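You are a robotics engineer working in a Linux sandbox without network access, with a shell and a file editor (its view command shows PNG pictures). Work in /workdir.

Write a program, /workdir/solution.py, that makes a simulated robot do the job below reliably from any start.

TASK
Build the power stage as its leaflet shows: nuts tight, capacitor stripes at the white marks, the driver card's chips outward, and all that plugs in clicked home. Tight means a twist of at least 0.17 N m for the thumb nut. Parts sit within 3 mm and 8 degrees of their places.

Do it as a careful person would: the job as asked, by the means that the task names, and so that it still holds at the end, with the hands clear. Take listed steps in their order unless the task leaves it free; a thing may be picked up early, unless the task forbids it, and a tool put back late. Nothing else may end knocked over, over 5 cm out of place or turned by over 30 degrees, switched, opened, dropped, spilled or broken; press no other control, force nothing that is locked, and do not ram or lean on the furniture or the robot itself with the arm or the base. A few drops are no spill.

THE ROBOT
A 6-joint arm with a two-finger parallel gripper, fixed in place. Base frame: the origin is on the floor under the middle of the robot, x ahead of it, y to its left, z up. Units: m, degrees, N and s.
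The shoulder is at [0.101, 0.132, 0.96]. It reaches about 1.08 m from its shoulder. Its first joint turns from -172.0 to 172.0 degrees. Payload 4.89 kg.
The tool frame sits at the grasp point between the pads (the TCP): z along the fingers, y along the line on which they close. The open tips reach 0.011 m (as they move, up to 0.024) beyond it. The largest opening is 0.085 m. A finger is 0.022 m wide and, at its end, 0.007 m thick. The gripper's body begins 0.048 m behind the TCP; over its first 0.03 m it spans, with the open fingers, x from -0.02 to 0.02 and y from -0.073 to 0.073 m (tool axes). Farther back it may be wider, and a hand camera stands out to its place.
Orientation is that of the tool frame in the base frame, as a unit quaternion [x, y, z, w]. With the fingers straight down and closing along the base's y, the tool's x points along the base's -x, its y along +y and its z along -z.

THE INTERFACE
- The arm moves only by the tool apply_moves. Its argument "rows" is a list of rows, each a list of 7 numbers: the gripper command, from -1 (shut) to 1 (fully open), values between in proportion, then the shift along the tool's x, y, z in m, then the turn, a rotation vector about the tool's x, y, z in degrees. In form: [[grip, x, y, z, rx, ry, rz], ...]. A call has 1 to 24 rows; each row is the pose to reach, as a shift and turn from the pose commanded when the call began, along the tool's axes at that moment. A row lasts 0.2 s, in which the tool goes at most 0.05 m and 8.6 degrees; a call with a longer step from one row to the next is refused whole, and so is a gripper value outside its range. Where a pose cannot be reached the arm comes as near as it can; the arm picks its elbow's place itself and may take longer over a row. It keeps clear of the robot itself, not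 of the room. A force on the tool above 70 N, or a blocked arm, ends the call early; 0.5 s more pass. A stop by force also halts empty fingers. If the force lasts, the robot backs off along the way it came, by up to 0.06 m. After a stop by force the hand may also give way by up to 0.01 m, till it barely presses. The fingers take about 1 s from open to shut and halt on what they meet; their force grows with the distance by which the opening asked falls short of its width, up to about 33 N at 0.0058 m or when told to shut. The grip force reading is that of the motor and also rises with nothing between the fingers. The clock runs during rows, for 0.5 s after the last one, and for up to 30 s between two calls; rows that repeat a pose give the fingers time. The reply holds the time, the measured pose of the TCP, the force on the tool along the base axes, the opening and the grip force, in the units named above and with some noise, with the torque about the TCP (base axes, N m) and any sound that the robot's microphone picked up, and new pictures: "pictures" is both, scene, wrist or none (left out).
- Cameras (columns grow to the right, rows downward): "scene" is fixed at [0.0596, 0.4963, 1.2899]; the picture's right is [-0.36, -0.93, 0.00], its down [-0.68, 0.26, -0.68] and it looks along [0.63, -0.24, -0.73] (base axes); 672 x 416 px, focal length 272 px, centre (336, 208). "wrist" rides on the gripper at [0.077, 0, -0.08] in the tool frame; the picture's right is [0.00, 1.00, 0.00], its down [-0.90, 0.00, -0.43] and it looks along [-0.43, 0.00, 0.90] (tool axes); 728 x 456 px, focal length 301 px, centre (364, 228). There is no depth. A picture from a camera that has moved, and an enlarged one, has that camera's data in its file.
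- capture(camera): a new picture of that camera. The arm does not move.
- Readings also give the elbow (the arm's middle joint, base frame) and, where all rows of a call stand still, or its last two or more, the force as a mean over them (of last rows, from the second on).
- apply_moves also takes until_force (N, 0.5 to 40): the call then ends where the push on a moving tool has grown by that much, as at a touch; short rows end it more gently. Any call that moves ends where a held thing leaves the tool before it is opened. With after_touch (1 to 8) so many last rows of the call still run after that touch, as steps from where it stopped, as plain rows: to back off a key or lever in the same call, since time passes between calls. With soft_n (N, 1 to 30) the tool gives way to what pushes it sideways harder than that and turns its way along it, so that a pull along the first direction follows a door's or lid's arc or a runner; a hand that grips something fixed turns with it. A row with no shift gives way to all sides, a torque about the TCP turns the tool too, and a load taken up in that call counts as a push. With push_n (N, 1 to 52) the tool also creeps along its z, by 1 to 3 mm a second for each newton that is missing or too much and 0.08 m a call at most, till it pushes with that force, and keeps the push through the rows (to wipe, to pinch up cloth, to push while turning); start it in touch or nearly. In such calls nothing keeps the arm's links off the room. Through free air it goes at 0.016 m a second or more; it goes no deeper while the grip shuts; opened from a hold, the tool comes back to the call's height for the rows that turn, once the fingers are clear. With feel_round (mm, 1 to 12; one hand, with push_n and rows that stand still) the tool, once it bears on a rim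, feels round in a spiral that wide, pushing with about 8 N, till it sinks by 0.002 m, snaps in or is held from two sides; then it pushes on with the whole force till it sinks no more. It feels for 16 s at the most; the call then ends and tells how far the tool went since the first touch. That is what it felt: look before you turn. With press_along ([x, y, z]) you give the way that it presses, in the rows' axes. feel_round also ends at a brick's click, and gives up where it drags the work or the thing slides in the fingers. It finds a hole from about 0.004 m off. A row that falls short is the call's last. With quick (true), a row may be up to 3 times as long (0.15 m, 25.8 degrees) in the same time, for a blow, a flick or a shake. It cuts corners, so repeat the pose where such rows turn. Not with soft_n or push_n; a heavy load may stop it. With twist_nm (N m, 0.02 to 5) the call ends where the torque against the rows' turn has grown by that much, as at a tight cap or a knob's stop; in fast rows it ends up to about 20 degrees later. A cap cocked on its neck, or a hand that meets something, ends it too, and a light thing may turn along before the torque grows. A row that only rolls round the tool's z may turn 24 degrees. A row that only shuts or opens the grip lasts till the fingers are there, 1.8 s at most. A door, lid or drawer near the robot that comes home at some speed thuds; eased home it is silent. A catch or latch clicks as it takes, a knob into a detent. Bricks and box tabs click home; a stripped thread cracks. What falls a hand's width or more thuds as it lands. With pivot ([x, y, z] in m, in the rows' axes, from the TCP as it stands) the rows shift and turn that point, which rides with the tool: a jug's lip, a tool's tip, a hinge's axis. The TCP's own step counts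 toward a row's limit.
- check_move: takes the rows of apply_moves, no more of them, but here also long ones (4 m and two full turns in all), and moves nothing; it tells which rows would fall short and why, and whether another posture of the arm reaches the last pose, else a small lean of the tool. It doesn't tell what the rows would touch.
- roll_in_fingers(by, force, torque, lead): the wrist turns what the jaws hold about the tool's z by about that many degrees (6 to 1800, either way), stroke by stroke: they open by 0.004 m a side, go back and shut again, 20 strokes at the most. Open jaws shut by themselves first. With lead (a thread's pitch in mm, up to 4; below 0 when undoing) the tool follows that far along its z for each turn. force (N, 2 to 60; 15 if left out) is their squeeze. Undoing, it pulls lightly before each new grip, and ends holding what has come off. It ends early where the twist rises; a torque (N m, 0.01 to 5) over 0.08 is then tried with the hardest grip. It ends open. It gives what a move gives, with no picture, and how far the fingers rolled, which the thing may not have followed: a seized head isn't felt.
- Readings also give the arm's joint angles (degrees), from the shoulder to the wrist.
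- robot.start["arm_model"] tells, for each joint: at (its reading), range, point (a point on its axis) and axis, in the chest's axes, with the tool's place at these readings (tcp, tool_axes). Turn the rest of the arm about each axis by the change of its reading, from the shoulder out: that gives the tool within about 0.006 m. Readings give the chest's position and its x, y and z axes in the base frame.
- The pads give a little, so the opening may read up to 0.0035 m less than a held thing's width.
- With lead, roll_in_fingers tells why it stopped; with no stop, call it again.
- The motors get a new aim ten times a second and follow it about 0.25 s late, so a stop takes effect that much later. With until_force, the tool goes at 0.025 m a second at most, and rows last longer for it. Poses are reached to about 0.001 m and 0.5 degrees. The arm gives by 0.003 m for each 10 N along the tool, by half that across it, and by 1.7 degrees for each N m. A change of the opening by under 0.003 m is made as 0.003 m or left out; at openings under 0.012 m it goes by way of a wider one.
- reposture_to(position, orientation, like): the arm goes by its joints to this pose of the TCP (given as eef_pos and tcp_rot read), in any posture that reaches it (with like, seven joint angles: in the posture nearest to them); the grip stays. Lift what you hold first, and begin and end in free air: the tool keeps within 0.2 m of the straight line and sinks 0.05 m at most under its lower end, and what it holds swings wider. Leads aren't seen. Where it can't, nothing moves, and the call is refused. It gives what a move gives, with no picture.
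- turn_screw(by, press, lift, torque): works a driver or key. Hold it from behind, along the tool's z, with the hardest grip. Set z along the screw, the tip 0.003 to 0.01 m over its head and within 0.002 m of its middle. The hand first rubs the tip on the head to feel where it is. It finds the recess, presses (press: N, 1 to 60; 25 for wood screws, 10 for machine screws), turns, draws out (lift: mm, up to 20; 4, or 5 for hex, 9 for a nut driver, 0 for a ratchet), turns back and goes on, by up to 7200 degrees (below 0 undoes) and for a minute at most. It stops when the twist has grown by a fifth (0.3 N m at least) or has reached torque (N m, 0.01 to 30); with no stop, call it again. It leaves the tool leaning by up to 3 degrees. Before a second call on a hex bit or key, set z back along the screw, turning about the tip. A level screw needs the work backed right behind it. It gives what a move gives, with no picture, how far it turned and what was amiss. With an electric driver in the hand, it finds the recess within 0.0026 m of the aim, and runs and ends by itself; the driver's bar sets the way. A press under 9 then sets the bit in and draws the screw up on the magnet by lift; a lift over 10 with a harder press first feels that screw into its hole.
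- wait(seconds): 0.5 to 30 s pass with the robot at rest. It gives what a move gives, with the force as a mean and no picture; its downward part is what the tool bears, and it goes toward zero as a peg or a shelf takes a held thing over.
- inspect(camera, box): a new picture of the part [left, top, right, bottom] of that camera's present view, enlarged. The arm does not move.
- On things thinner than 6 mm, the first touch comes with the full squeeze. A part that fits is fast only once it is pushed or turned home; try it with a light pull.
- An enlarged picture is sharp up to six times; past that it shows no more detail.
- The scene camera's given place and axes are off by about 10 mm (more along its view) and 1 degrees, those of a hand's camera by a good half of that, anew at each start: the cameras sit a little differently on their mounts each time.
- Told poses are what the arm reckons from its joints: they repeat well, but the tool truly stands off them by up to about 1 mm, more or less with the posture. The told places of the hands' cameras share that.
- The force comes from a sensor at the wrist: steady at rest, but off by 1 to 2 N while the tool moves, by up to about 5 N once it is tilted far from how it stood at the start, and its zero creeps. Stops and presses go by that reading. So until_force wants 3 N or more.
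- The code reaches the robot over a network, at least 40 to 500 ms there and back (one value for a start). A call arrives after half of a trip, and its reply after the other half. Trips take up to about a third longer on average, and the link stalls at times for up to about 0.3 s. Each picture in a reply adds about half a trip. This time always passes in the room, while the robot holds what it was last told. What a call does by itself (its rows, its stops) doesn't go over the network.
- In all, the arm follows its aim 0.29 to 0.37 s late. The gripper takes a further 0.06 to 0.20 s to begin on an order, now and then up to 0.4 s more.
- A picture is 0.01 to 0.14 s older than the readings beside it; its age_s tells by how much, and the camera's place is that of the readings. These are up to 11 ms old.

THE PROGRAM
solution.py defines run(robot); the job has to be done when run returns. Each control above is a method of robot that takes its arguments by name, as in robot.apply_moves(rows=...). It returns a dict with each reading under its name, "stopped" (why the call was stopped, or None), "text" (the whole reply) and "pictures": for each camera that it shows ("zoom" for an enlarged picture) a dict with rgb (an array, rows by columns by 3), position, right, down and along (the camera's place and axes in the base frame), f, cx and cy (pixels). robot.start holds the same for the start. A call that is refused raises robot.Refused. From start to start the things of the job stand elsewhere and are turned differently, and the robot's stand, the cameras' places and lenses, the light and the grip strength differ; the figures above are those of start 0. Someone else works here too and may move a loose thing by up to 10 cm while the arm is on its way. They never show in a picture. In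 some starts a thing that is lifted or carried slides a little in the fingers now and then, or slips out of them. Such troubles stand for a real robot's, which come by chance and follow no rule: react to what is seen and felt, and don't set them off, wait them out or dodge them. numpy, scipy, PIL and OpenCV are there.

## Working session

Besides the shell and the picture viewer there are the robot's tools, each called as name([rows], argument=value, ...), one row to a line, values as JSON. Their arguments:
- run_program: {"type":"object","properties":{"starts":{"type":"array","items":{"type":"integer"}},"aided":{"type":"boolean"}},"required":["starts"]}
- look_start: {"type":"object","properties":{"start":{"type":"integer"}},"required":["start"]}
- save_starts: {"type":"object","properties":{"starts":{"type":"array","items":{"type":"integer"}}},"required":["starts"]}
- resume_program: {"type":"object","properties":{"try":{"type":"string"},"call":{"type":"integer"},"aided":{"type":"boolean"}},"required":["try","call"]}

Start 0 reads:
t: 0.0
eef_pos: [0.5721, -0.0207, 1.0343]
tcp_rot: [0.0, 1.0, 0.0, -0.001]
contact_force: [0.0, 0.0, 0.0]
wrist_torque: [0.0, 0.0, 0.0]
grip_width: 0.0853
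gripper_force: 0.0
joint angles: [-17.5, 2.5, 0.0, 103.5, 105.9, 90.0, -17.5]
elbow: [0.08, 0.0008, 1.3848]
chest position: [0.0, 0.0, 0.96]
chest axes: [[1.0, 0.0, 0.0], [0.0, 1.0, 0.0], [0.0, 0.0, 1.0]]
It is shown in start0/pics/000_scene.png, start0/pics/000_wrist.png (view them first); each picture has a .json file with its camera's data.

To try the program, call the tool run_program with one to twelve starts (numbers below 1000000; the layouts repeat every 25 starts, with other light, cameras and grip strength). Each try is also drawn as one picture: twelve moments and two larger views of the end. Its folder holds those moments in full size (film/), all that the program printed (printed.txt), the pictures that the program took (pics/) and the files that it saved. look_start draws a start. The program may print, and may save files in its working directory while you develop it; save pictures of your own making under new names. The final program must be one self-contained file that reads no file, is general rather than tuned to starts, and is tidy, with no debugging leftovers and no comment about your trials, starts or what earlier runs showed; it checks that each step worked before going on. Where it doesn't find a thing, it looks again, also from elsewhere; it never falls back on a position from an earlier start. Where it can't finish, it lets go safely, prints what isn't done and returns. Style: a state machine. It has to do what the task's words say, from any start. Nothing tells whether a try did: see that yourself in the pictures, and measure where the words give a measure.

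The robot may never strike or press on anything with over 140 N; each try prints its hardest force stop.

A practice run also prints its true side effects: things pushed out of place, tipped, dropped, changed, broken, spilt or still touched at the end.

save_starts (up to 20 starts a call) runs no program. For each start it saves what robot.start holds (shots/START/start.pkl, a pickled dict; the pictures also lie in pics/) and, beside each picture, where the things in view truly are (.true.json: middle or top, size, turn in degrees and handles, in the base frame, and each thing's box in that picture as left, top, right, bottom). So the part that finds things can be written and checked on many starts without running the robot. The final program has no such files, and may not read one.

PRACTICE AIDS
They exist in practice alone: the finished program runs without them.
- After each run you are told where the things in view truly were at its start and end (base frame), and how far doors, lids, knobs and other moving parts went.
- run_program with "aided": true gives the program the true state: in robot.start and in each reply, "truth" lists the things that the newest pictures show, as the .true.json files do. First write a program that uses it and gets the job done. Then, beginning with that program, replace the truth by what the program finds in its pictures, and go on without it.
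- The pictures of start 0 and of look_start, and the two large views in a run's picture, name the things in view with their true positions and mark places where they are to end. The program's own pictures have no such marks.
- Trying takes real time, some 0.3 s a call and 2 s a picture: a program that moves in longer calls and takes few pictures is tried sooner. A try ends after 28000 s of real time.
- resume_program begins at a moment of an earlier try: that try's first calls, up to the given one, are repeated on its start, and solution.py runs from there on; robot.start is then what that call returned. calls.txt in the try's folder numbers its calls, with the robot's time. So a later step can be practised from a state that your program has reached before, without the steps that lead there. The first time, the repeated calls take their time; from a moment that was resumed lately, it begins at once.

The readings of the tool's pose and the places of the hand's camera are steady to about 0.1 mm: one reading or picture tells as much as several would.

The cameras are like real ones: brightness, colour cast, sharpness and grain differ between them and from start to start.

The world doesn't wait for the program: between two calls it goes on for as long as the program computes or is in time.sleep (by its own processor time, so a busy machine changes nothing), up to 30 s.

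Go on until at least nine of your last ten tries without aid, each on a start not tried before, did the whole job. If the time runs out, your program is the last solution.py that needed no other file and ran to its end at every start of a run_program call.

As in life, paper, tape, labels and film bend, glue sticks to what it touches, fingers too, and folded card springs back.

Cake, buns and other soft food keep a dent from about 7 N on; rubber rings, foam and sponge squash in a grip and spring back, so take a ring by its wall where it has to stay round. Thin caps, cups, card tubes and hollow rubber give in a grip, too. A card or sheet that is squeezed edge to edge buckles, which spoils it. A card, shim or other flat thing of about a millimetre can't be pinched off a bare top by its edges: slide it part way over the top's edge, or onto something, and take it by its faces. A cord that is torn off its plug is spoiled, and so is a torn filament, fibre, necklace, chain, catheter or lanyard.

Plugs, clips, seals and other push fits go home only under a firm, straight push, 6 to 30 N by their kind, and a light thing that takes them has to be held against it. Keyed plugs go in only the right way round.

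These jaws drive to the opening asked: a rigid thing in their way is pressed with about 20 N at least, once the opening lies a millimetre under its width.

```bash
cd /workdir; ls -laR . | head -50; cat start0/pics/*.json; nproc; free -g; python3 -V
```

```text
.:
total 16
drwxr-xr-x  4 agent agent 4096 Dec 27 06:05 .
drwxr-xr-x 22 root  root  4096 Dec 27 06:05 ..
drwxr-xr-x  2 agent agent 4096 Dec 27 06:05 pics
drwxr-xr-x  3 agent agent 4096 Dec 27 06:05 start0

./pics:
total 8
drwxr-xr-x 2 agent agent 4096 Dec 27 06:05 .
drwxr-xr-x 4 agent agent 4096 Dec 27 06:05 ..

./start0:
total 12
drwxr-xr-x 3 agent agent 4096 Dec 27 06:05 .
drwxr-xr-x 4 agent agent 4096 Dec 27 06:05 ..
drwxr-xr-x 2 agent agent 4096 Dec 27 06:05 pics

./start0/pics:
total 932
drwxr-xr-x 2 agent agent   4096 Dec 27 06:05 .
drwxr-xr-x 3 agent agent   4096 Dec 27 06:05 ..
-rw-r--r-- 1 agent agent    199 Jan  1  1970 000_scene.json
-rw-r--r-- 1 agent agent 478025 Jan  1  1970 000_scene.png
-rw-r--r-- 1 agent agent    195 Jan  1  1970 000_wrist.json
-rw-r--r-- 1 agent agent 455711 Jan  1  1970 000_wrist.png
{"position": [0.0596, 0.4963, 1.2899], "right": [-0.3606, -0.9327, 0.0], "down": [-0.6846, 0.2646, -0.6792], "along": [0.6335, -0.2449, -0.7339], "f": 272.1, "cx": 336.0, "cy": 208.0, "age_s": 0.091}{"position": [0.496, -0.0211, 1.1145], "right": [-0.0004, 1.0, -0.0003], "down": [0.903, 0.0005, 0.4297], "along": [0.4297, -0.0001, -0.903], "f": 300.7, "cx": 364.0, "cy": 228.0, "age_s": 0.045}2
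               total        used        free      shared  buff/cache   available
Mem:               3           0           3           0           0           3
Swap:              0           0           0
Python 3.13.15
```

View /workdir/start0/pics/000_scene.png

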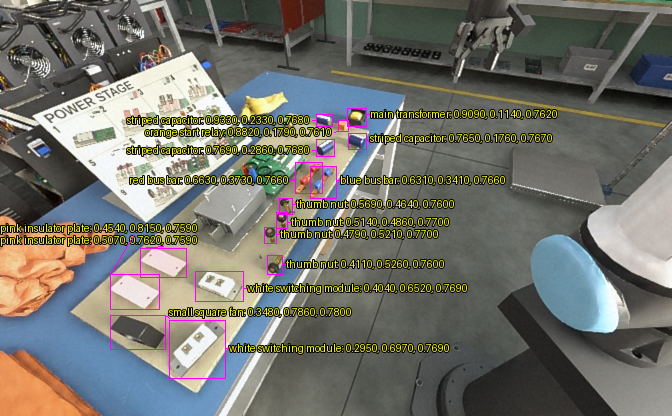

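View /workdir/start0/pics/000_wrist.png

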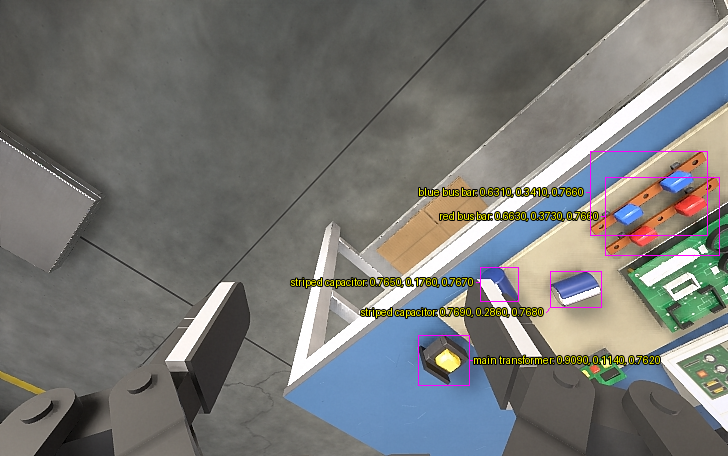

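save_starts(starts=[0,1,2,3,4,5,6,7,8,9,10,11,12,13,14,15,16,17,18,19])

```text
shots/0: start.pkl, pics/000_scene.true.json, pics/000_wrist.true.json
shots/1: start.pkl, pics/000_scene.true.json, pics/000_wrist.true.json
shots/2: start.pkl, pics/000_scene.true.json, pics/000_wrist.true.json
shots/3: start.pkl, pics/000_scene.true.json, pics/000_wrist.true.json
shots/4: start.pkl, pics/000_scene.true.json, pics/000_wrist.true.json
shots/5: start.pkl, pics/000_scene.true.json, pics/000_wrist.true.json
shots/6: start.pkl, pics/000_scene.true.json, pics/000_wrist.true.json
shots/7: start.pkl, pics/000_scene.true.json, pics/000_wrist.true.json
shots/8: start.pkl, pics/000_scene.true.json, pics/000_wrist.true.json
shots/9: start.pkl, pics/000_scene.true.json, pics/000_wrist.true.json
shots/10: start.pkl, pics/000_scene.true.json, pics/000_wrist.true.json
shots/11: start.pkl, pics/000_scene.true.json, pics/000_wrist.true.json
shots/12: start.pkl, pics/000_scene.true.json, pics/000_wrist.true.json
shots/13: start.pkl, pics/000_scene.true.json, pics/000_wrist.true.json
shots/14: start.pkl, pics/000_scene.true.json, pics/000_wrist.true.json
shots/15: start.pkl, pics/000_scene.true.json, pics/000_wrist.true.json
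shots/16: start.pkl, pics/000_scene.true.json, pics/000_wrist.true.json
shots/17: start.pkl, pics/000_scene.true.json, pics/000_wrist.true.json
shots/18: start.pkl, pics/000_scene.true.json, pics/000_wrist.true.json
shots/19: start.pkl, pics/000_scene.true.json, pics/000_wrist.true.json
```

look_start(start=1)

```text
t: 0.0
eef_pos: [0.4163, 0.4065, 1.0942]
tcp_rot: [0.0, 1.0, 0.0, 0.0]
contact_force: [0.0, 0.0, 0.0]
wrist_torque: [0.0, 0.0, 0.0]
grip_width: 0.0853
gripper_force: 0.2
joint angles: [34.4, 4.7, 0.0, 92.3, 97.0, 90.0, 34.4]
elbow: [0.0838, 0.0248, 1.3838]
chest position: [-0.0002, -0.0001, 0.9602]
chest axes: [[1.0, 0.0, 0.0], [0.0, 1.0, 0.0], [0.0, 0.0, 1.0]]
pictures: runs/002_start1/pics/000_scene.png, runs/002_start1/pics/000_wrist.png
```

```bash
cd /workdir; cat shots/0/pics/000_scene.true.json; echo; cat shots/0/pics/000_wrist.true.json; echo; python3 -c "
import pickle
d=pickle.load(open('shots/0/start.pkl','rb'))
for k,v in d.items():
    if k!='pictures': print(k,v)
print({k:{a:(b.shape if hasattr(b,'shape') else b) for a,b in v.items()} for k,v in d['pictures'].items()})
"; ls -R shots/0 runs; pip list 2>/dev/null
```

```text
{"time_s": 0.0, "things": [{"name": "pink insulator plate", "centre": [0.507, 0.762, 0.759], "size": [0.038, 0.1, 0.002], "yaw": -45.0, "tilt": 0, "foot_top_z": [0.758, 0.76], "box": [140, 248, 186, 277]}, {"name": "white switching module", "centre": [0.404, 0.652, 0.769], "size": [0.034, 0.094, 0.038], "yaw": -41.0, "tilt": 0, "foot_top_z": [0.75, 0.788], "box": [195, 271, 243, 301]}, {"name": "pink insulator plate", "centre": [0.454, 0.815, 0.759], "size": [0.038, 0.1, 0.002], "yaw": -45.0, "tilt": 0, "foot_top_z": [0.758, 0.76], "box": [110, 274, 159, 309]}, {"name": "white switching module", "centre": [0.295, 0.697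, 0.769], "size": [0.034, 0.094, 0.038], "yaw": -146.0, "tilt": 0, "foot_top_z": [0.75, 0.788], "box": [169, 320, 225, 378]}, {"name": "small square fan", "centre": [0.348, 0.786, 0.78], "size": [0.025, 0.06, 0.06], "yaw": -37.0, "tilt": 0, "foot_top_z": [0.75, 0.81], "box": [110, 315, 165, 349]}, {"name": "thumb nut", "centre": [0.411, 0.526, 0.76], "size": [0.025, 0.025, 0.041], "yaw": -86.0, "tilt": 77, "foot_top_z": [0.74, 0.779], "box": [267, 255, 282, 274]}, {"name": "thumb nut", "centre": [0.479, 0.521, 0.77], "size": [0.025, 0.025, 0.041], "yaw": -45.0, "tilt": 0, "foot_top_z": [0.75, 0.791], "box": [264, 227, 276, 243]}, {"name": "thumb nut", "centre": [0.514, 0.486, 0.77], "size": [0.025, 0.025, 0.041], "yaw": -45.0, "tilt": 0, "foot_top_z": [0.75, 0.791], "box": [276, 212, 287, 228]}, {"name": "thumb nut", "centre": [0.569, 0.464, 0.76], "size": [0.025, 0.025, 0.041], "yaw": -121.0, "tilt": 77, "foot_top_z": [0.74, 0.779], "box": [279, 198, 292, 214]}, {"name": "red bus bar", "centre": [0.663, 0.373, 0.766], "size": [0.142, 0.014, 0.02], "yaw": -45.0, "tilt": 0, "foot_top_z": [0.756, 0.776], "box": [295, 162, 322, 193]}, {"name": "blue bus bar", "centre": [0.631, 0.341, 0.766], "size": [0.142, 0.014, 0.02], "yaw": -45.0, "tilt": 0, "foot_top_z": [0.756, 0.776], "box": [310, 166, 336, 198]}, {"name": "striped capacitor", "centre": [0.769, 0.286, 0.768], "size": [0.035, 0.035, 0.05], "yaw": -153.0, "tilt": 90, "foot_top_z": [0.748, 0.787], "box": [316, 139, 334, 156]}, {"name": "striped capacitor", "centre": [0.765, 0.176, 0.767], "size": [0.035, 0.035, 0.05], "yaw": -60.0, "tilt": 89, "foot_top_z": [0.745, 0.789], "box": [348, 133, 366, 149]}, {"name": "striped capacitor", "centre": [0.933, 0.233, 0.768], "size": [0.035, 0.035, 0.05], "yaw": 131.0, "tilt": 90,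 "foot_top_z": [0.744, 0.791], "box": [316, 114, 332, 126]}, {"name": "main transformer", "centre": [0.909, 0.114, 0.762], "size": [0.056, 0.046, 0.056], "yaw": -132.0, "tilt": 93, "foot_top_z": [0.737, 0.786], "box": [347, 108, 366, 126]}, {"name": "orange start relay", "centre": [0.882, 0.179, 0.761], "size": [0.028, 0.022, 0.03], "yaw": 39.0, "tilt": 90, "foot_top_z": [0.75, 0.772], "box": [338, 120, 348, 131]}]}
{"time_s": 0.0, "things": [{"name": "pink insulator plate", "centre": [0.507, 0.762, 0.759], "size": [0.038, 0.1, 0.002], "yaw": -45.0, "tilt": 0, "foot_top_z": [0.758, 0.76]}, {"name": "white switching module", "centre": [0.404, 0.652, 0.769], "size": [0.034, 0.094, 0.038], "yaw": -41.0, "tilt": 0, "foot_top_z": [0.75, 0.788]}, {"name": "pink insulator plate", "centre": [0.454, 0.815, 0.759], "size": [0.038, 0.1, 0.002], "yaw": -45.0, "tilt": 0, "foot_top_z": [0.758, 0.76]}, {"name": "white switching module", "centre": [0.295, 0.697, 0.769], "size": [0.034, 0.094, 0.038], "yaw": -146.0, "tilt": 0, "foot_top_z": [0.75, 0.788]}, {"name": "small square fan", "centre": [0.348, 0.786, 0.78], "size": [0.025, 0.06, 0.06], "yaw": -37.0, "tilt": 0, "foot_top_z": [0.75, 0.81]}, {"name": "thumb nut", "centre": [0.411, 0.526, 0.76], "size": [0.025, 0.025, 0.041], "yaw": -86.0, "tilt": 77, "foot_top_z": [0.74, 0.779]}, {"name": "thumb nut", "centre": [0.479, 0.521, 0.77], "size": [0.025, 0.025, 0.041], "yaw": -45.0, "tilt": 0, "foot_top_z": [0.75, 0.791]}, {"name": "thumb nut", "centre": [0.514, 0.486, 0.77], "size": [0.025, 0.025, 0.041], "yaw": -45.0, "tilt": 0, "foot_top_z": [0.75, 0.791]}, {"name": "thumb nut", "centre": [0.569, 0.464, 0.76], "size": [0.025, 0.025, 0.041], "yaw": -121.0, "tilt": 77, "foot_top_z": [0.74, 0.779]}, {"name": "red bus bar", "centre": [0.663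, 0.373, 0.766], "size": [0.142, 0.014, 0.02], "yaw": -45.0, "tilt": 0, "foot_top_z": [0.756, 0.776], "box": [605, 177, 719, 255]}, {"name": "blue bus bar", "centre": [0.631, 0.341, 0.766], "size": [0.142, 0.014, 0.02], "yaw": -45.0, "tilt": 0, "foot_top_z": [0.756, 0.776], "box": [590, 151, 707, 235]}, {"name": "striped capacitor", "centre": [0.769, 0.286, 0.768], "size": [0.035, 0.035, 0.05], "yaw": -153.0, "tilt": 90, "foot_top_z": [0.748, 0.787], "box": [550, 271, 601, 307]}, {"name": "striped capacitor", "centre": [0.765, 0.176, 0.767], "size": [0.035, 0.035, 0.05], "yaw": -60.0, "tilt": 89, "foot_top_z": [0.745, 0.789], "box": [480, 267, 518, 301]}, {"name": "striped capacitor", "centre": [0.933, 0.233, 0.768], "size": [0.035, 0.035, 0.05], "yaw": 131.0, "tilt": 90, "foot_top_z": [0.744, 0.791]}, {"name": "main transformer", "centre": [0.909, 0.114, 0.762], "size": [0.056, 0.046, 0.056], "yaw": -132.0, "tilt": 93, "foot_top_z": [0.737, 0.786], "box": [418, 335, 469, 385]}, {"name": "orange start relay", "centre": [0.882, 0.179, 0.761], "size": [0.028, 0.022, 0.03], "yaw": 39.0, "tilt": 90, "foot_top_z": [0.75, 0.772]}]}
stopped None
text t: 0.0
eef_pos: [0.5721, -0.0207, 1.0343]
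tcp_rot: [0.0, 1.0, 0.0, -0.001]
contact_force: [0.0, 0.0, 0.0]
wrist_torque: [0.0, 0.0, 0.0]
grip_width: 0.0853
gripper_force: 0.0
joint angles: [-17.5, 2.5, 0.0, 103.5, 105.9, 90.0, -17.5]
elbow: [0.08, 0.0008, 1.3848]
chest position: [0.0, 0.0, 0.96]
chest axes: [[1.0, 0.0, 0.0], [0.0, 1.0, 0.0], [0.0, 0.0, 1.0]]
t 0.0
eef_pos [0.5721, -0.0207, 1.0343]
tcp_rot [0.0, 1.0, 0.0, -0.001]
contact_force [0.0, 0.0, 0.0]
wrist_torque [0.0, 0.0, 0.0]
grip_width 0.0853
gripper_force 0.0
joint angles [-17.5, 2.5, 0.0, 103.5, 105.9, 90.0, -17.5]
elbow [0.08, 0.0008, 1.3848]
chest position [0.0, 0.0, 0.96]
chest axes [[1.0, 0.0, 0.0], [0.0, 1.0, 0.0], [0.0, 0.0, 1.0]]
arm_model {'at': [-17.45, 2.48, 0.0, 103.52, 105.91, 90.03, -17.46], 'range': [[-170.0, 170.0], [-95.0, 112.0], [0.0, 0.0], [2.0, 164.0], [-66.0, 273.0], [-170.0, 170.0], [-175.0, 175.0]], 'point': [[0.06, 0.0, 0.0], [0.1014, 0.1316, 0.0], [0.1014, 0.1316, 0.0], [0.0796, 0.0012, 0.4246], [0.4391, -0.1118, 0.3165], [0.4772, 0.0093, 0.3165], [0.5724, -0.0207, 0.2164]], 'axis': [[0.0, 0.0, 1.0], [0.2999, 0.954, 0.0], [0.0, 0.0, 0.0], [0.2999, 0.954, 0.0], [-0.2999, -0.954, 0.0], [-0.954, 0.2999, 0.0016], [-0.0017, 0.0, -1.0]], 'slides': [False, False, False, False, False, False, False], 'tcp': [0.5722, -0.0207, 0.0743], 'tool_axes': [[-1.0, -0.0002, 0.0017], [-0.0002, 1.0, 0.0], [-0.0017, 0.0, -1.0]]}
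{'scene': {'position': (3,), 'right': (3,), 'down': (3,), 'along': (3,), 'f': 272.1, 'cx': 336.0, 'cy': 208.0, 'age_s': 0.091, 'rgb': (416, 672, 3)}, 'wrist': {'position': (3,), 'right': (3,), 'down': (3,), 'along': (3,), 'f': 300.7, 'cx': 364.0, 'cy': 228.0, 'age_s': 0.045, 'rgb': (456, 728, 3)}}
runs:
002_start1

runs/002_start1:
pics

runs/002_start1/pics:
000_scene.json
000_scene.png
000_wrist.json
000_wrist.png

shots/0:
pics
start.pkl

shots/0/pics:
000_scene.json
000_scene.png
000_scene.true.json
000_wrist.json
000_wrist.png
000_wrist.true.json
```

View /workdir/runs/002_start1/pics/000_scene.png

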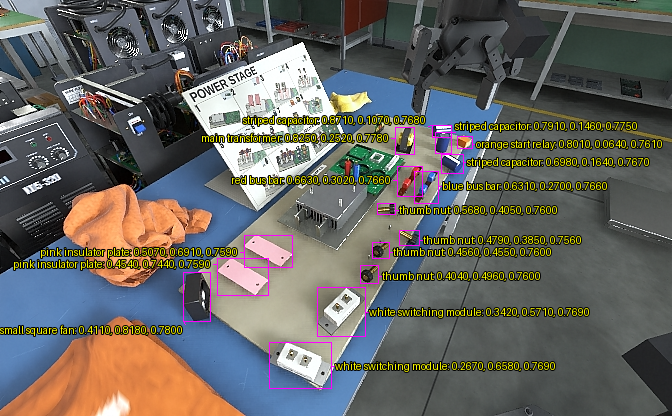

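View /workdir/runs/002_start1/pics/000_wrist.png

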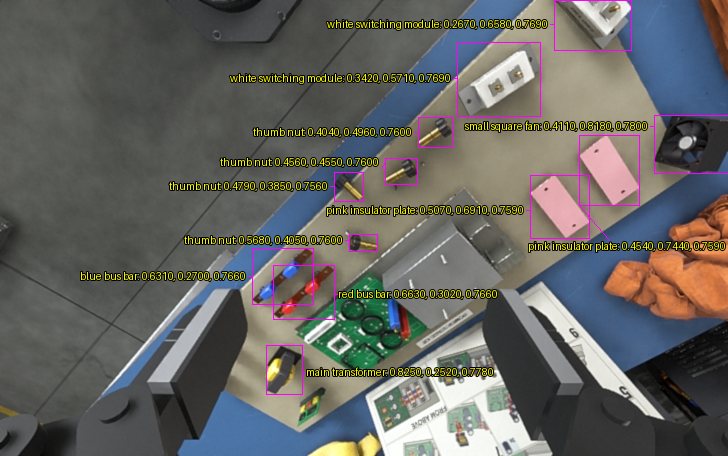

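```bash
cd /workdir; python3 -c "
import json,pickle
for s in range(20):
    d=pickle.load(open(f'shots/{s}/start.pkl','rb'))
    print('=====',s,d['eef_pos'],d['tcp_rot'],d['joint angles'],d['chest position'],d['chest axes'][0], d['pictures']['scene']['position'],d['pictures']['scene']['f'],d['pictures']['wrist']['f'])
    t=json.load(open(f'shots/{s}/pics/000_scene.true.json'))['things']
    if s<8:
      for x in t: print('  ',x['name'],x['centre'],x['size'],x['yaw'],x['tilt'], {k:v for k,v in x.items() if k not in ('name','centre','size','yaw','tilt','foot_top_z','box')})
"; python3 -m pip list 2>/dev/null; python3 -c "import cv2,scipy,numpy;print(cv2.__version__,scipy.__version__,numpy.__version__)"; which gcc g++ cc; python3 -c "import matplotlib"; python3 -c "import torch"; python3 -c "import sklearn"
```

```text
===== 0 [0.5721, -0.0207, 1.0343] [0.0, 1.0, 0.0, -0.001] [-17.5, 2.5, 0.0, 103.5, 105.9, 90.0, -17.5] [0.0, 0.0, 0.96] [1.0, 0.0, 0.0] [0.0596 0.4963 1.2899] 272.1 300.7
   pink insulator plate [0.507, 0.762, 0.759] [0.038, 0.1, 0.002] -45.0 0 {}
   white switching module [0.404, 0.652, 0.769] [0.034, 0.094, 0.038] -41.0 0 {}
   pink insulator plate [0.454, 0.815, 0.759] [0.038, 0.1, 0.002] -45.0 0 {}
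   white switching module [0.295, 0.697, 0.769] [0.034, 0.094, 0.038] -146.0 0 {}
   small square fan [0.348, 0.786, 0.78] [0.025, 0.06, 0.06] -37.0 0 {}
   thumb nut [0.411, 0.526, 0.76] [0.025, 0.025, 0.041] -86.0 77 {}
   thumb nut [0.479, 0.521, 0.77] [0.025, 0.025, 0.041] -45.0 0 {}
   thumb nut [0.514, 0.486, 0.77] [0.025, 0.025, 0.041] -45.0 0 {}
   thumb nut [0.569, 0.464, 0.76] [0.025, 0.025, 0.041] -121.0 77 {}
   red bus bar [0.663, 0.373, 0.766] [0.142, 0.014, 0.02] -45.0 0 {}
   blue bus bar [0.631, 0.341, 0.766] [0.142, 0.014, 0.02] -45.0 0 {}
   striped capacitor [0.769, 0.286, 0.768] [0.035, 0.035, 0.05] -153.0 90 {}
   striped capacitor [0.765, 0.176, 0.767] [0.035, 0.035, 0.05] -60.0 89 {}
   striped capacitor [0.933, 0.233, 0.768] [0.035, 0.035, 0.05] 131.0 90 {}
   main transformer [0.909, 0.114, 0.762] [0.056, 0.046, 0.056] -132.0 93 {}
   orange start relay [0.882, 0.179, 0.761] [0.028, 0.022, 0.03] 39.0 90 {}
===== 1 [0.4163, 0.4065, 1.0942] [0.0, 1.0, 0.0, 0.0] [34.4, 4.7, 0.0, 92.3, 97.0, 90.0, 34.4] [-0.0002, -0.0001, 0.9602] [1.0, 0.0, 0.0] [0.0608 0.6474 1.2908] 312.5 300.7
   pink insulator plate [0.507, 0.691, 0.759] [0.038, 0.1, 0.002] -45.0 0 {}
   white switching module [0.342, 0.571, 0.769] [0.034, 0.094, 0.038] -145.0 0 {}
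   pink insulator plate [0.454, 0.744, 0.759] [0.038, 0.1, 0.002] -45.0 0 {}
   white switching module [0.267, 0.658, 0.769] [0.034, 0.094, 0.038] 145.0 0 {}
   small square fan [0.411, 0.818, 0.78] [0.025, 0.06, 0.06] -89.0 0 {}
   thumb nut [0.404, 0.496, 0.76] [0.025, 0.025, 0.041] -102.0 77 {}
   thumb nut [0.456, 0.455, 0.76] [0.025, 0.025, 0.041] -106.0 77 {}
   thumb nut [0.479, 0.385, 0.756] [0.025, 0.025, 0.041] -133.0 102 {}
   thumb nut [0.568, 0.405, 0.76] [0.025, 0.025, 0.041] 10.0 76 {}
   red bus bar [0.663, 0.302, 0.766] [0.142, 0.014, 0.02] -45.0 0 {}
   blue bus bar [0.631, 0.27, 0.766] [0.142, 0.014, 0.02] -45.0 0 {}
   striped capacitor [0.698, 0.164, 0.767] [0.035, 0.035, 0.05] 119.0 89 {}
   striped capacitor [0.791, 0.146, 0.775] [0.035, 0.035, 0.05] -10.0 0 {}
   striped capacitor [0.871, 0.107, 0.768] [0.035, 0.035, 0.05] 174.0 90 {}
   main transformer [0.825, 0.252, 0.778] [0.056, 0.046, 0.056] -33.0 0 {}
   orange start relay [0.801, 0.064, 0.761] [0.028, 0.022, 0.03] -65.0 90 {}
===== 2 [0.3529, 0.4151, 1.0947] [0.001, 1.0, 0.001, -0.001] [39.5, 0.1, 0.0, 96.9, 97.0, 89.9, 39.6] [-0.0001, 0.0, 0.96] [1.0, 0.0, 0.0] [ 0.0625 -0.4917  1.3021] 223.1 300.7
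   pink insulator plate [0.436, 0.691, 0.759] [0.038, 0.1, 0.002] -45.0 0 {}
   white switching module [0.344, 0.557, 0.769] [0.034, 0.094, 0.038] -58.0 0 {}
   pink insulator plate [0.383, 0.744, 0.759] [0.038, 0.1, 0.002] -45.0 0 {}
   white switching module [0.246, 0.626, 0.769] [0.034, 0.094, 0.038] 27.0 0 {}
   small square fan [0.253, 0.724, 0.78] [0.025, 0.06, 0.06] 180.0 0 {}
   thumb nut [0.343, 0.435, 0.755] [0.025, 0.025, 0.041] -110.0 58 {}
   thumb nut [0.408, 0.45, 0.77] [0.025, 0.025, 0.041] -45.0 0 {}
   thumb nut [0.443, 0.415, 0.77] [0.025, 0.025, 0.041] -45.0 0 {}
   thumb nut [0.557, 0.343, 0.762] [0.025, 0.025, 0.041] -80.0 88 {}
   red bus bar [0.634, 0.25, 0.762] [0.142, 0.014, 0.02] -48.0 90 {}
   blue bus bar [0.56, 0.27, 0.766] [0.142, 0.014, 0.02] -45.0 0 {}
   striped capacitor [0.631, 0.175, 0.768] [0.035, 0.035, 0.05] -159.0 90 {}
   striped capacitor [0.773, 0.134, 0.768] [0.035, 0.035, 0.05] 123.0 90 {}
   striped capacitor [0.877, 0.079, 0.758] [0.035, 0.035, 0.05] -51.0 90 {}
   main transformer [0.727, 0.24, 0.772] [0.056, 0.046, 0.056] -50.0 93 {}
   orange start relay [0.73, 0.095, 0.761] [0.028, 0.022, 0.03] -132.0 90 {}
===== 3 [0.5402, 0.1516, 1.0256] [-0.001, 1.0, 0.001, 0.0] [2.0, 1.5, 0.0, 105.9, 107.5, 89.9, 1.9] [-0.0001, 0.0001, 0.96] [1.0, 0.0004, 0.0] [0.4034 0.4995 1.4463] 253.4 300.7
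   pink insulator plate [0.471, 0.797, 0.759] [0.038, 0.1, 0.002] -45.0 0 {}
   white switching module [0.369, 0.687, 0.769] [0.034, 0.094, 0.038] -41.0 0 {}
   pink insulator plate [0.418, 0.85, 0.759] [0.038, 0.1, 0.002] -45.0 0 {}
   white switching module [0.269, 0.725, 0.769] [0.034, 0.094, 0.038] -2.0 0 {}
   small square fan [0.295, 0.841, 0.78] [0.025, 0.06, 0.06] -133.0 0 {}
   thumb nut [0.407, 0.6, 0.76] [0.025, 0.025, 0.041] -94.0 77 {}
   thumb nut [0.443, 0.557, 0.77] [0.025, 0.025, 0.041] -45.0 0 {}
   thumb nut [0.479, 0.521, 0.77] [0.025, 0.025, 0.041] -45.0 0 {}
   thumb nut [0.515, 0.446, 0.76] [0.025, 0.025, 0.041] -28.0 76 {}
   red bus bar [0.627, 0.408, 0.766] [0.142, 0.014, 0.02] -45.0 0 {}
   blue bus bar [0.595, 0.376, 0.766] [0.142, 0.014, 0.02] -45.0 0 {}
   striped capacitor [0.687, 0.294, 0.768] [0.035, 0.035, 0.05] -16.0 90 {}
   striped capacitor [0.827, 0.212, 0.768] [0.035, 0.035, 0.05] 86.0 90 {}
   striped capacitor [0.898, 0.265, 0.768] [0.035, 0.035, 0.05] 124.0 90 {}
   main transformer [0.799, 0.409, 0.772] [0.056, 0.046, 0.056] 139.0 93 {}
   orange start relay [0.957, 0.27, 0.756] [0.028, 0.022, 0.03] 126.0 90 {}
===== 4 [0.1288, 0.546, 1.0115] [0.001, 1.0, 0.0, 0.0] [68.7, 8.5, 0.0, 100.4, 108.8, 90.0, 68.8] [-0.0002, -0.0001, 0.9601] [1.0, 0.0, 0.0] [0.3983 0.6459 1.4536] 312.9 300.7
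   pink insulator plate [0.401, 0.726, 0.759] [0.038, 0.1, 0.002] -45.0 0 {}
   white switching module [0.298, 0.617, 0.769] [0.034, 0.094, 0.038] -41.0 0 {}
   pink insulator plate [0.348, 0.779, 0.759] [0.038, 0.1, 0.002] -45.0 0 {}
   white switching module [0.249, 0.666, 0.769] [0.034, 0.094, 0.038] -51.0 0 {}
   small square fan [0.159, 0.771, 0.752] [0.025, 0.06, 0.06] -13.0 90 {}
   thumb nut [0.378, 0.634, 0.76] [0.025, 0.025, 0.041] 89.0 77 {}
   thumb nut [0.373, 0.486, 0.77] [0.025, 0.025, 0.041] -45.0 0 {}
   thumb nut [0.425, 0.457, 0.76] [0.025, 0.025, 0.041] -144.0 77 {}
   thumb nut [0.408, 0.396, 0.759] [0.025, 0.025, 0.041] -151.0 73 {}
   red bus bar [0.556, 0.337, 0.766] [0.142, 0.014, 0.02] -45.0 0 {}
   blue bus bar [0.525, 0.305, 0.766] [0.142, 0.014, 0.02] -45.0 0 {}
   striped capacitor [0.684, 0.289, 0.768] [0.035, 0.035, 0.05] -89.0 90 {}
   striped capacitor [0.684, 0.181, 0.775] [0.035, 0.035, 0.05] -10.0 0 {}
   striped capacitor [0.752, 0.126, 0.768] [0.035, 0.035, 0.05] -125.0 90 {}
   main transformer [0.793, 0.078, 0.767] [0.056, 0.046, 0.056] 168.0 138 {}
   orange start relay [0.828, 0.217, 0.761] [0.028, 0.022, 0.03] 169.0 90 {}
===== 5 [0.3933, 0.4455, 1.0084] [-0.001, 1.0, -0.001, 0.0] [39.3, 9.5, 0.0, 99.7, 109.1, 90.1, 39.2] [0.0, 0.0001, 0.96] [1.0, 0.0, 0.0] [ 0.2228 -0.4859  1.2965] 252.2 300.7
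   pink insulator plate [0.472, 0.655, 0.759] [0.038, 0.1, 0.002] -45.0 0 {}
   white switching module [0.362, 0.511, 0.769] [0.034, 0.094, 0.038] -91.0 0 {}
   pink insulator plate [0.419, 0.709, 0.759] [0.038, 0.1, 0.002] -45.0 0 {}
   white switching module [0.343, 0.626, 0.769] [0.034, 0.094, 0.038] -60.0 0 {}
   small square fan [0.243, 0.675, 0.77] [0.025, 0.06, 0.06] -47.0 0 {}
   thumb nut [0.408, 0.45, 0.77] [0.025, 0.025, 0.041] -45.0 0 {}
   thumb nut [0.476, 0.436, 0.76] [0.025, 0.025, 0.041] 120.0 77 {}
   thumb nut [0.505, 0.397, 0.76] [0.025, 0.025, 0.041] 134.0 77 {}
   thumb nut [0.544, 0.329, 0.76] [0.025, 0.025, 0.041] -112.0 77 {}
   red bus bar [0.627, 0.267, 0.766] [0.142, 0.014, 0.02] -45.0 0 {}
   blue bus bar [0.578, 0.22, 0.759] [0.142, 0.014, 0.02] 119.0 74 {}
   striped capacitor [0.743, 0.207, 0.767] [0.035, 0.035, 0.05] 161.0 90 {}
   striped capacitor [0.803, 0.172, 0.767] [0.035, 0.035, 0.05] 127.0 90 {}
   striped capacitor [0.926, 0.162, 0.767] [0.035, 0.035, 0.05] 76.0 90 {}
   main transformer [0.841, 0.002, 0.762] [0.056, 0.046, 0.056] -144.0 93 {}
   orange start relay [0.844, 0.078, 0.761] [0.028, 0.022, 0.03] 140.0 90 {}
===== 6 [0.4396, 0.3723, 1.1024] [0.0, 1.0, 0.0, 0.0] [29.8, 3.3, 0.0, 92.5, 95.8, 90.0, 29.9] [0.0002, 0.0001, 0.9598] [1.0, 0.0, 0.0] [0.3999 0.6481 1.2911] 223.1 300.7
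   pink insulator plate [0.436, 0.691, 0.759] [0.038, 0.1, 0.002] -45.0 0 {}
   white switching module [0.334, 0.581, 0.769] [0.034, 0.094, 0.038] -41.0 0 {}
   pink insulator plate [0.383, 0.744, 0.759] [0.038, 0.1, 0.002] -45.0 0 {}
   white switching module [0.284, 0.631, 0.769] [0.034, 0.094, 0.038] -51.0 0 {}
   small square fan [0.222, 0.726, 0.777] [0.025, 0.06, 0.06] -166.0 15 {}
   thumb nut [0.378, 0.535, 0.76] [0.025, 0.025, 0.041] 175.0 77 {}
   thumb nut [0.425, 0.477, 0.76] [0.025, 0.025, 0.041] -91.0 76 {}
   thumb nut [0.443, 0.415, 0.77] [0.025, 0.025, 0.041] -45.0 0 {}
   thumb nut [0.493, 0.383, 0.76] [0.025, 0.025, 0.041] -106.0 77 {}
   red bus bar [0.592, 0.302, 0.766] [0.142, 0.014, 0.02] -45.0 0 {}
   blue bus bar [0.52, 0.262, 0.756] [0.142, 0.014, 0.02] -83.0 107 {}
   striped capacitor [0.627, 0.102, 0.758] [0.035, 0.035, 0.05] -127.0 90 {}
   striped capacitor [0.72, 0.146, 0.775] [0.035, 0.035, 0.05] -10.0 0 {}
   striped capacitor [0.844, 0.041, 0.758] [0.035, 0.035, 0.05] -79.0 90 {}
   main transformer [0.774, 0.275, 0.772] [0.056, 0.046, 0.056] 15.0 93 {}
   orange start relay [0.73, 0.205, 0.761] [0.028, 0.022, 0.03] 138.0 90 {}
===== 7 [0.4457, 0.377, 1.0157] [0.0, 1.0, 0.0, 0.0] [30.0, 6.8, 0.0, 101.6, 108.4, 90.0, 30.0] [0.0001, 0.0003, 0.96] [1.0, 0.0, 0.0] [0.0606 0.657  1.2864] 223.1 300.7
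   pink insulator plate [0.33, 0.797, 0.759] [0.038, 0.1, 0.002] -45.0 0 {}
   white switching module [0.203, 0.665, 0.769] [0.034, 0.094, 0.038] -24.0 0 {}
   pink insulator plate [0.277, 0.85, 0.759] [0.038, 0.1, 0.002] -45.0 0 {}
   white switching module [0.092, 0.751, 0.769] [0.034, 0.094, 0.038] 113.0 0 {}
   small square fan [0.165, 0.842, 0.78] [0.025, 0.06, 0.06] -149.0 0 {}
   thumb nut [0.23, 0.569, 0.759] [0.025, 0.025, 0.041] -175.0 72 {}
   thumb nut [0.302, 0.556, 0.77] [0.025, 0.025, 0.041] -45.0 0 {}
   thumb nut [0.344, 0.534, 0.76] [0.025, 0.025, 0.041] -70.0 78 {}
   thumb nut [0.325, 0.481, 0.76] [0.025, 0.025, 0.041] 49.0 76 {}
   red bus bar [0.486, 0.408, 0.766] [0.142, 0.014, 0.02] -45.0 0 {}
   blue bus bar [0.454, 0.376, 0.766] [0.142, 0.014, 0.02] -45.0 0 {}
   striped capacitor [0.569, 0.329, 0.768] [0.035, 0.035, 0.05] -156.0 90 {}
   striped capacitor [0.617, 0.294, 0.768] [0.035, 0.035, 0.05] 141.0 90 {}
   striped capacitor [0.702, 0.224, 0.768] [0.035, 0.035, 0.05] 10.0 90 {}
   main transformer [0.536, 0.222, 0.768] [0.056, 0.046, 0.056] 57.0 98 {}
   orange start relay [0.769, 0.474, 0.761] [0.028, 0.022, 0.03] -24.0 90 {}
===== 8 [0.0243, 0.4529, 1.0724] [0.0, 1.0, 0.0, 0.0] [77.4, -7.0, 0.0, 106.9, 99.9, 90.0, 77.4] [-0.0001, -0.0001, 0.9599] [1.0, 0.0, 0.0] [0.2202 0.4989 1.446 ] 294.3 300.7
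===== 9 [0.2214, -0.5202, 1.0199] [0.0, 1.0, 0.0, 0.0] [-87.0, 7.4, 0.0, 100.4, 107.8, 90.0, -87.0] [0.0001, -0.0001, 0.9601] [1.0, 0.0, 0.0] [ 0.2275 -0.6468  1.2883] 311.9 300.7
===== 10 [0.5962, -0.0804, 1.0695] [0.0, 1.0, 0.0, 0.0] [-22.9, 5.4, 0.0, 95.1, 100.5, 90.0, -22.9] [-0.0001, 0.0, 0.96] [1.0, 0.0004, 0.0] [0.0582 0.6433 1.4502] 259.0 300.7
===== 11 [0.362, 0.3007, 1.0051] [0.001, 1.0, 0.0, -0.001] [26.5, -8.7, 0.0, 118.5, 109.7, 90.0, 26.6] [0.0001, 0.0, 0.9602] [1.0, 0.0, 0.0] [0.4001 0.646  1.4464] 258.9 300.7
===== 12 [0.5167, 0.0457, 1.0849] [0.0, 1.0, 0.0, 0.001] [-11.3, -6.7, 0.0, 104.8, 98.2, 90.0, -11.3] [-0.0001, -0.0001, 0.9602] [1.0, 0.0004, 0.0] [0.0593 0.6505 1.2892] 223.1 300.7
===== 13 [0.4545, 0.3506, 1.0933] [0.0, 1.0, 0.0, 0.0] [26.9, 2.9, 0.0, 94.3, 97.2, 90.0, 26.9] [-0.0001, -0.0, 0.96] [1.0, 0.0, 0.0] [0.4046 0.5035 1.4471] 270.2 300.7
===== 14 [0.3187, 0.5545, 1.0942] [0.0, 1.0, 0.0, 0.0] [52.3, 14.5, 0.0, 80.7, 95.2, 90.0, 52.3] [-0.0001, 0.0, 0.9601] [1.0, 0.0, 0.0] [ 0.3979 -0.638   1.4522] 344.1 300.7
===== 15 [0.5971, 0.0403, 1.0278] [0.0, 1.0, 0.0, 0.0] [-10.2, 6.2, 0.0, 100.5, 106.7, 90.0, -10.1] [-0.0001, 0.0, 0.96] [1.0, 0.0004, 0.0] [0.2303 0.6495 1.297 ] 223.1 300.7
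===== 16 [0.5729, 0.0727, 1.0829] [0.0, 1.0, 0.0, 0.0] [-7.0, 1.7, 0.0, 97.1, 98.8, 90.0, -7.0] [-0.0001, -0.0001, 0.96] [1.0, 0.0004, 0.0] [0.4016 0.6429 1.4478] 246.2 300.7
===== 17 [0.5564, -0.0668, 1.09] [0.0, 1.0, 0.0, 0.0] [-23.2, -0.8, 0.0, 98.5, 97.7, 90.0, -23.2] [-0.0, -0.0001, 0.9599] [1.0, 0.0004, 0.0] [0.2296 0.4977 1.2896] 237.0 300.7
===== 18 [0.4322, 0.2409, 1.0626] [0.0, 1.0, 0.0, 0.0] [15.3, -8.4, 0.0, 109.5, 101.1, 90.0, 15.3] [-0.0, 0.0001, 0.96] [1.0, 0.0, 0.0] [ 0.2197 -0.4867  1.4539] 323.8 300.7
===== 19 [0.1982, 0.5625, 1.1106] [0.0, 1.0, 0.0, 0.0] [62.8, 9.8, 0.0, 84.0, 93.8, 90.0, 62.8] [0.0001, -0.0, 0.9599] [1.0, 0.0, 0.0] [0.2245 0.6447 1.4476] 272.5 300.7
4.12.0 1.16.1 2.3.5which: no gcc in (/usr/local/sbin:/usr/local/bin:/usr/sbin:/usr/bin:/sbin:/bin)
which: no g++ in (/usr/local/sbin:/usr/local/bin:/usr/sbin:/usr/bin:/sbin:/bin)
which: no cc in (/usr/local/sbin:/usr/local/bin:/usr/sbin:/usr/bin:/sbin:/bin)
Traceback (most recent call last):
  File "<string>", line 1, in <module>
    import matplotlib
ModuleNotFoundError: No module named 'matplotlib'
Traceback (most recent call last):
  File "<string>", line 1, in <module>
    import torch
ModuleNotFoundError: No module named 'torch'
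Traceback (most recent call last):
  File "<string>", line 1, in <module>
    import sklearn
ModuleNotFoundError: No module named 'sklearn'
```

```bash
cd /workdir; python3 -c "
import pickle,numpy as np
from PIL import Image
ims=[pickle.load(open(f'shots/{s}/start.pkl','rb'))['pictures']['scene']['rgb'] for s in range(20)]
for k in range(2):
    rows=[np.hstack(ims[k*9+i*3:k*9+i*3+3]) for i in range(3)]
    Image.fromarray(np.vstack(rows)).save(f'pics/m{k}.png')
"
```

```text
(no output)
```

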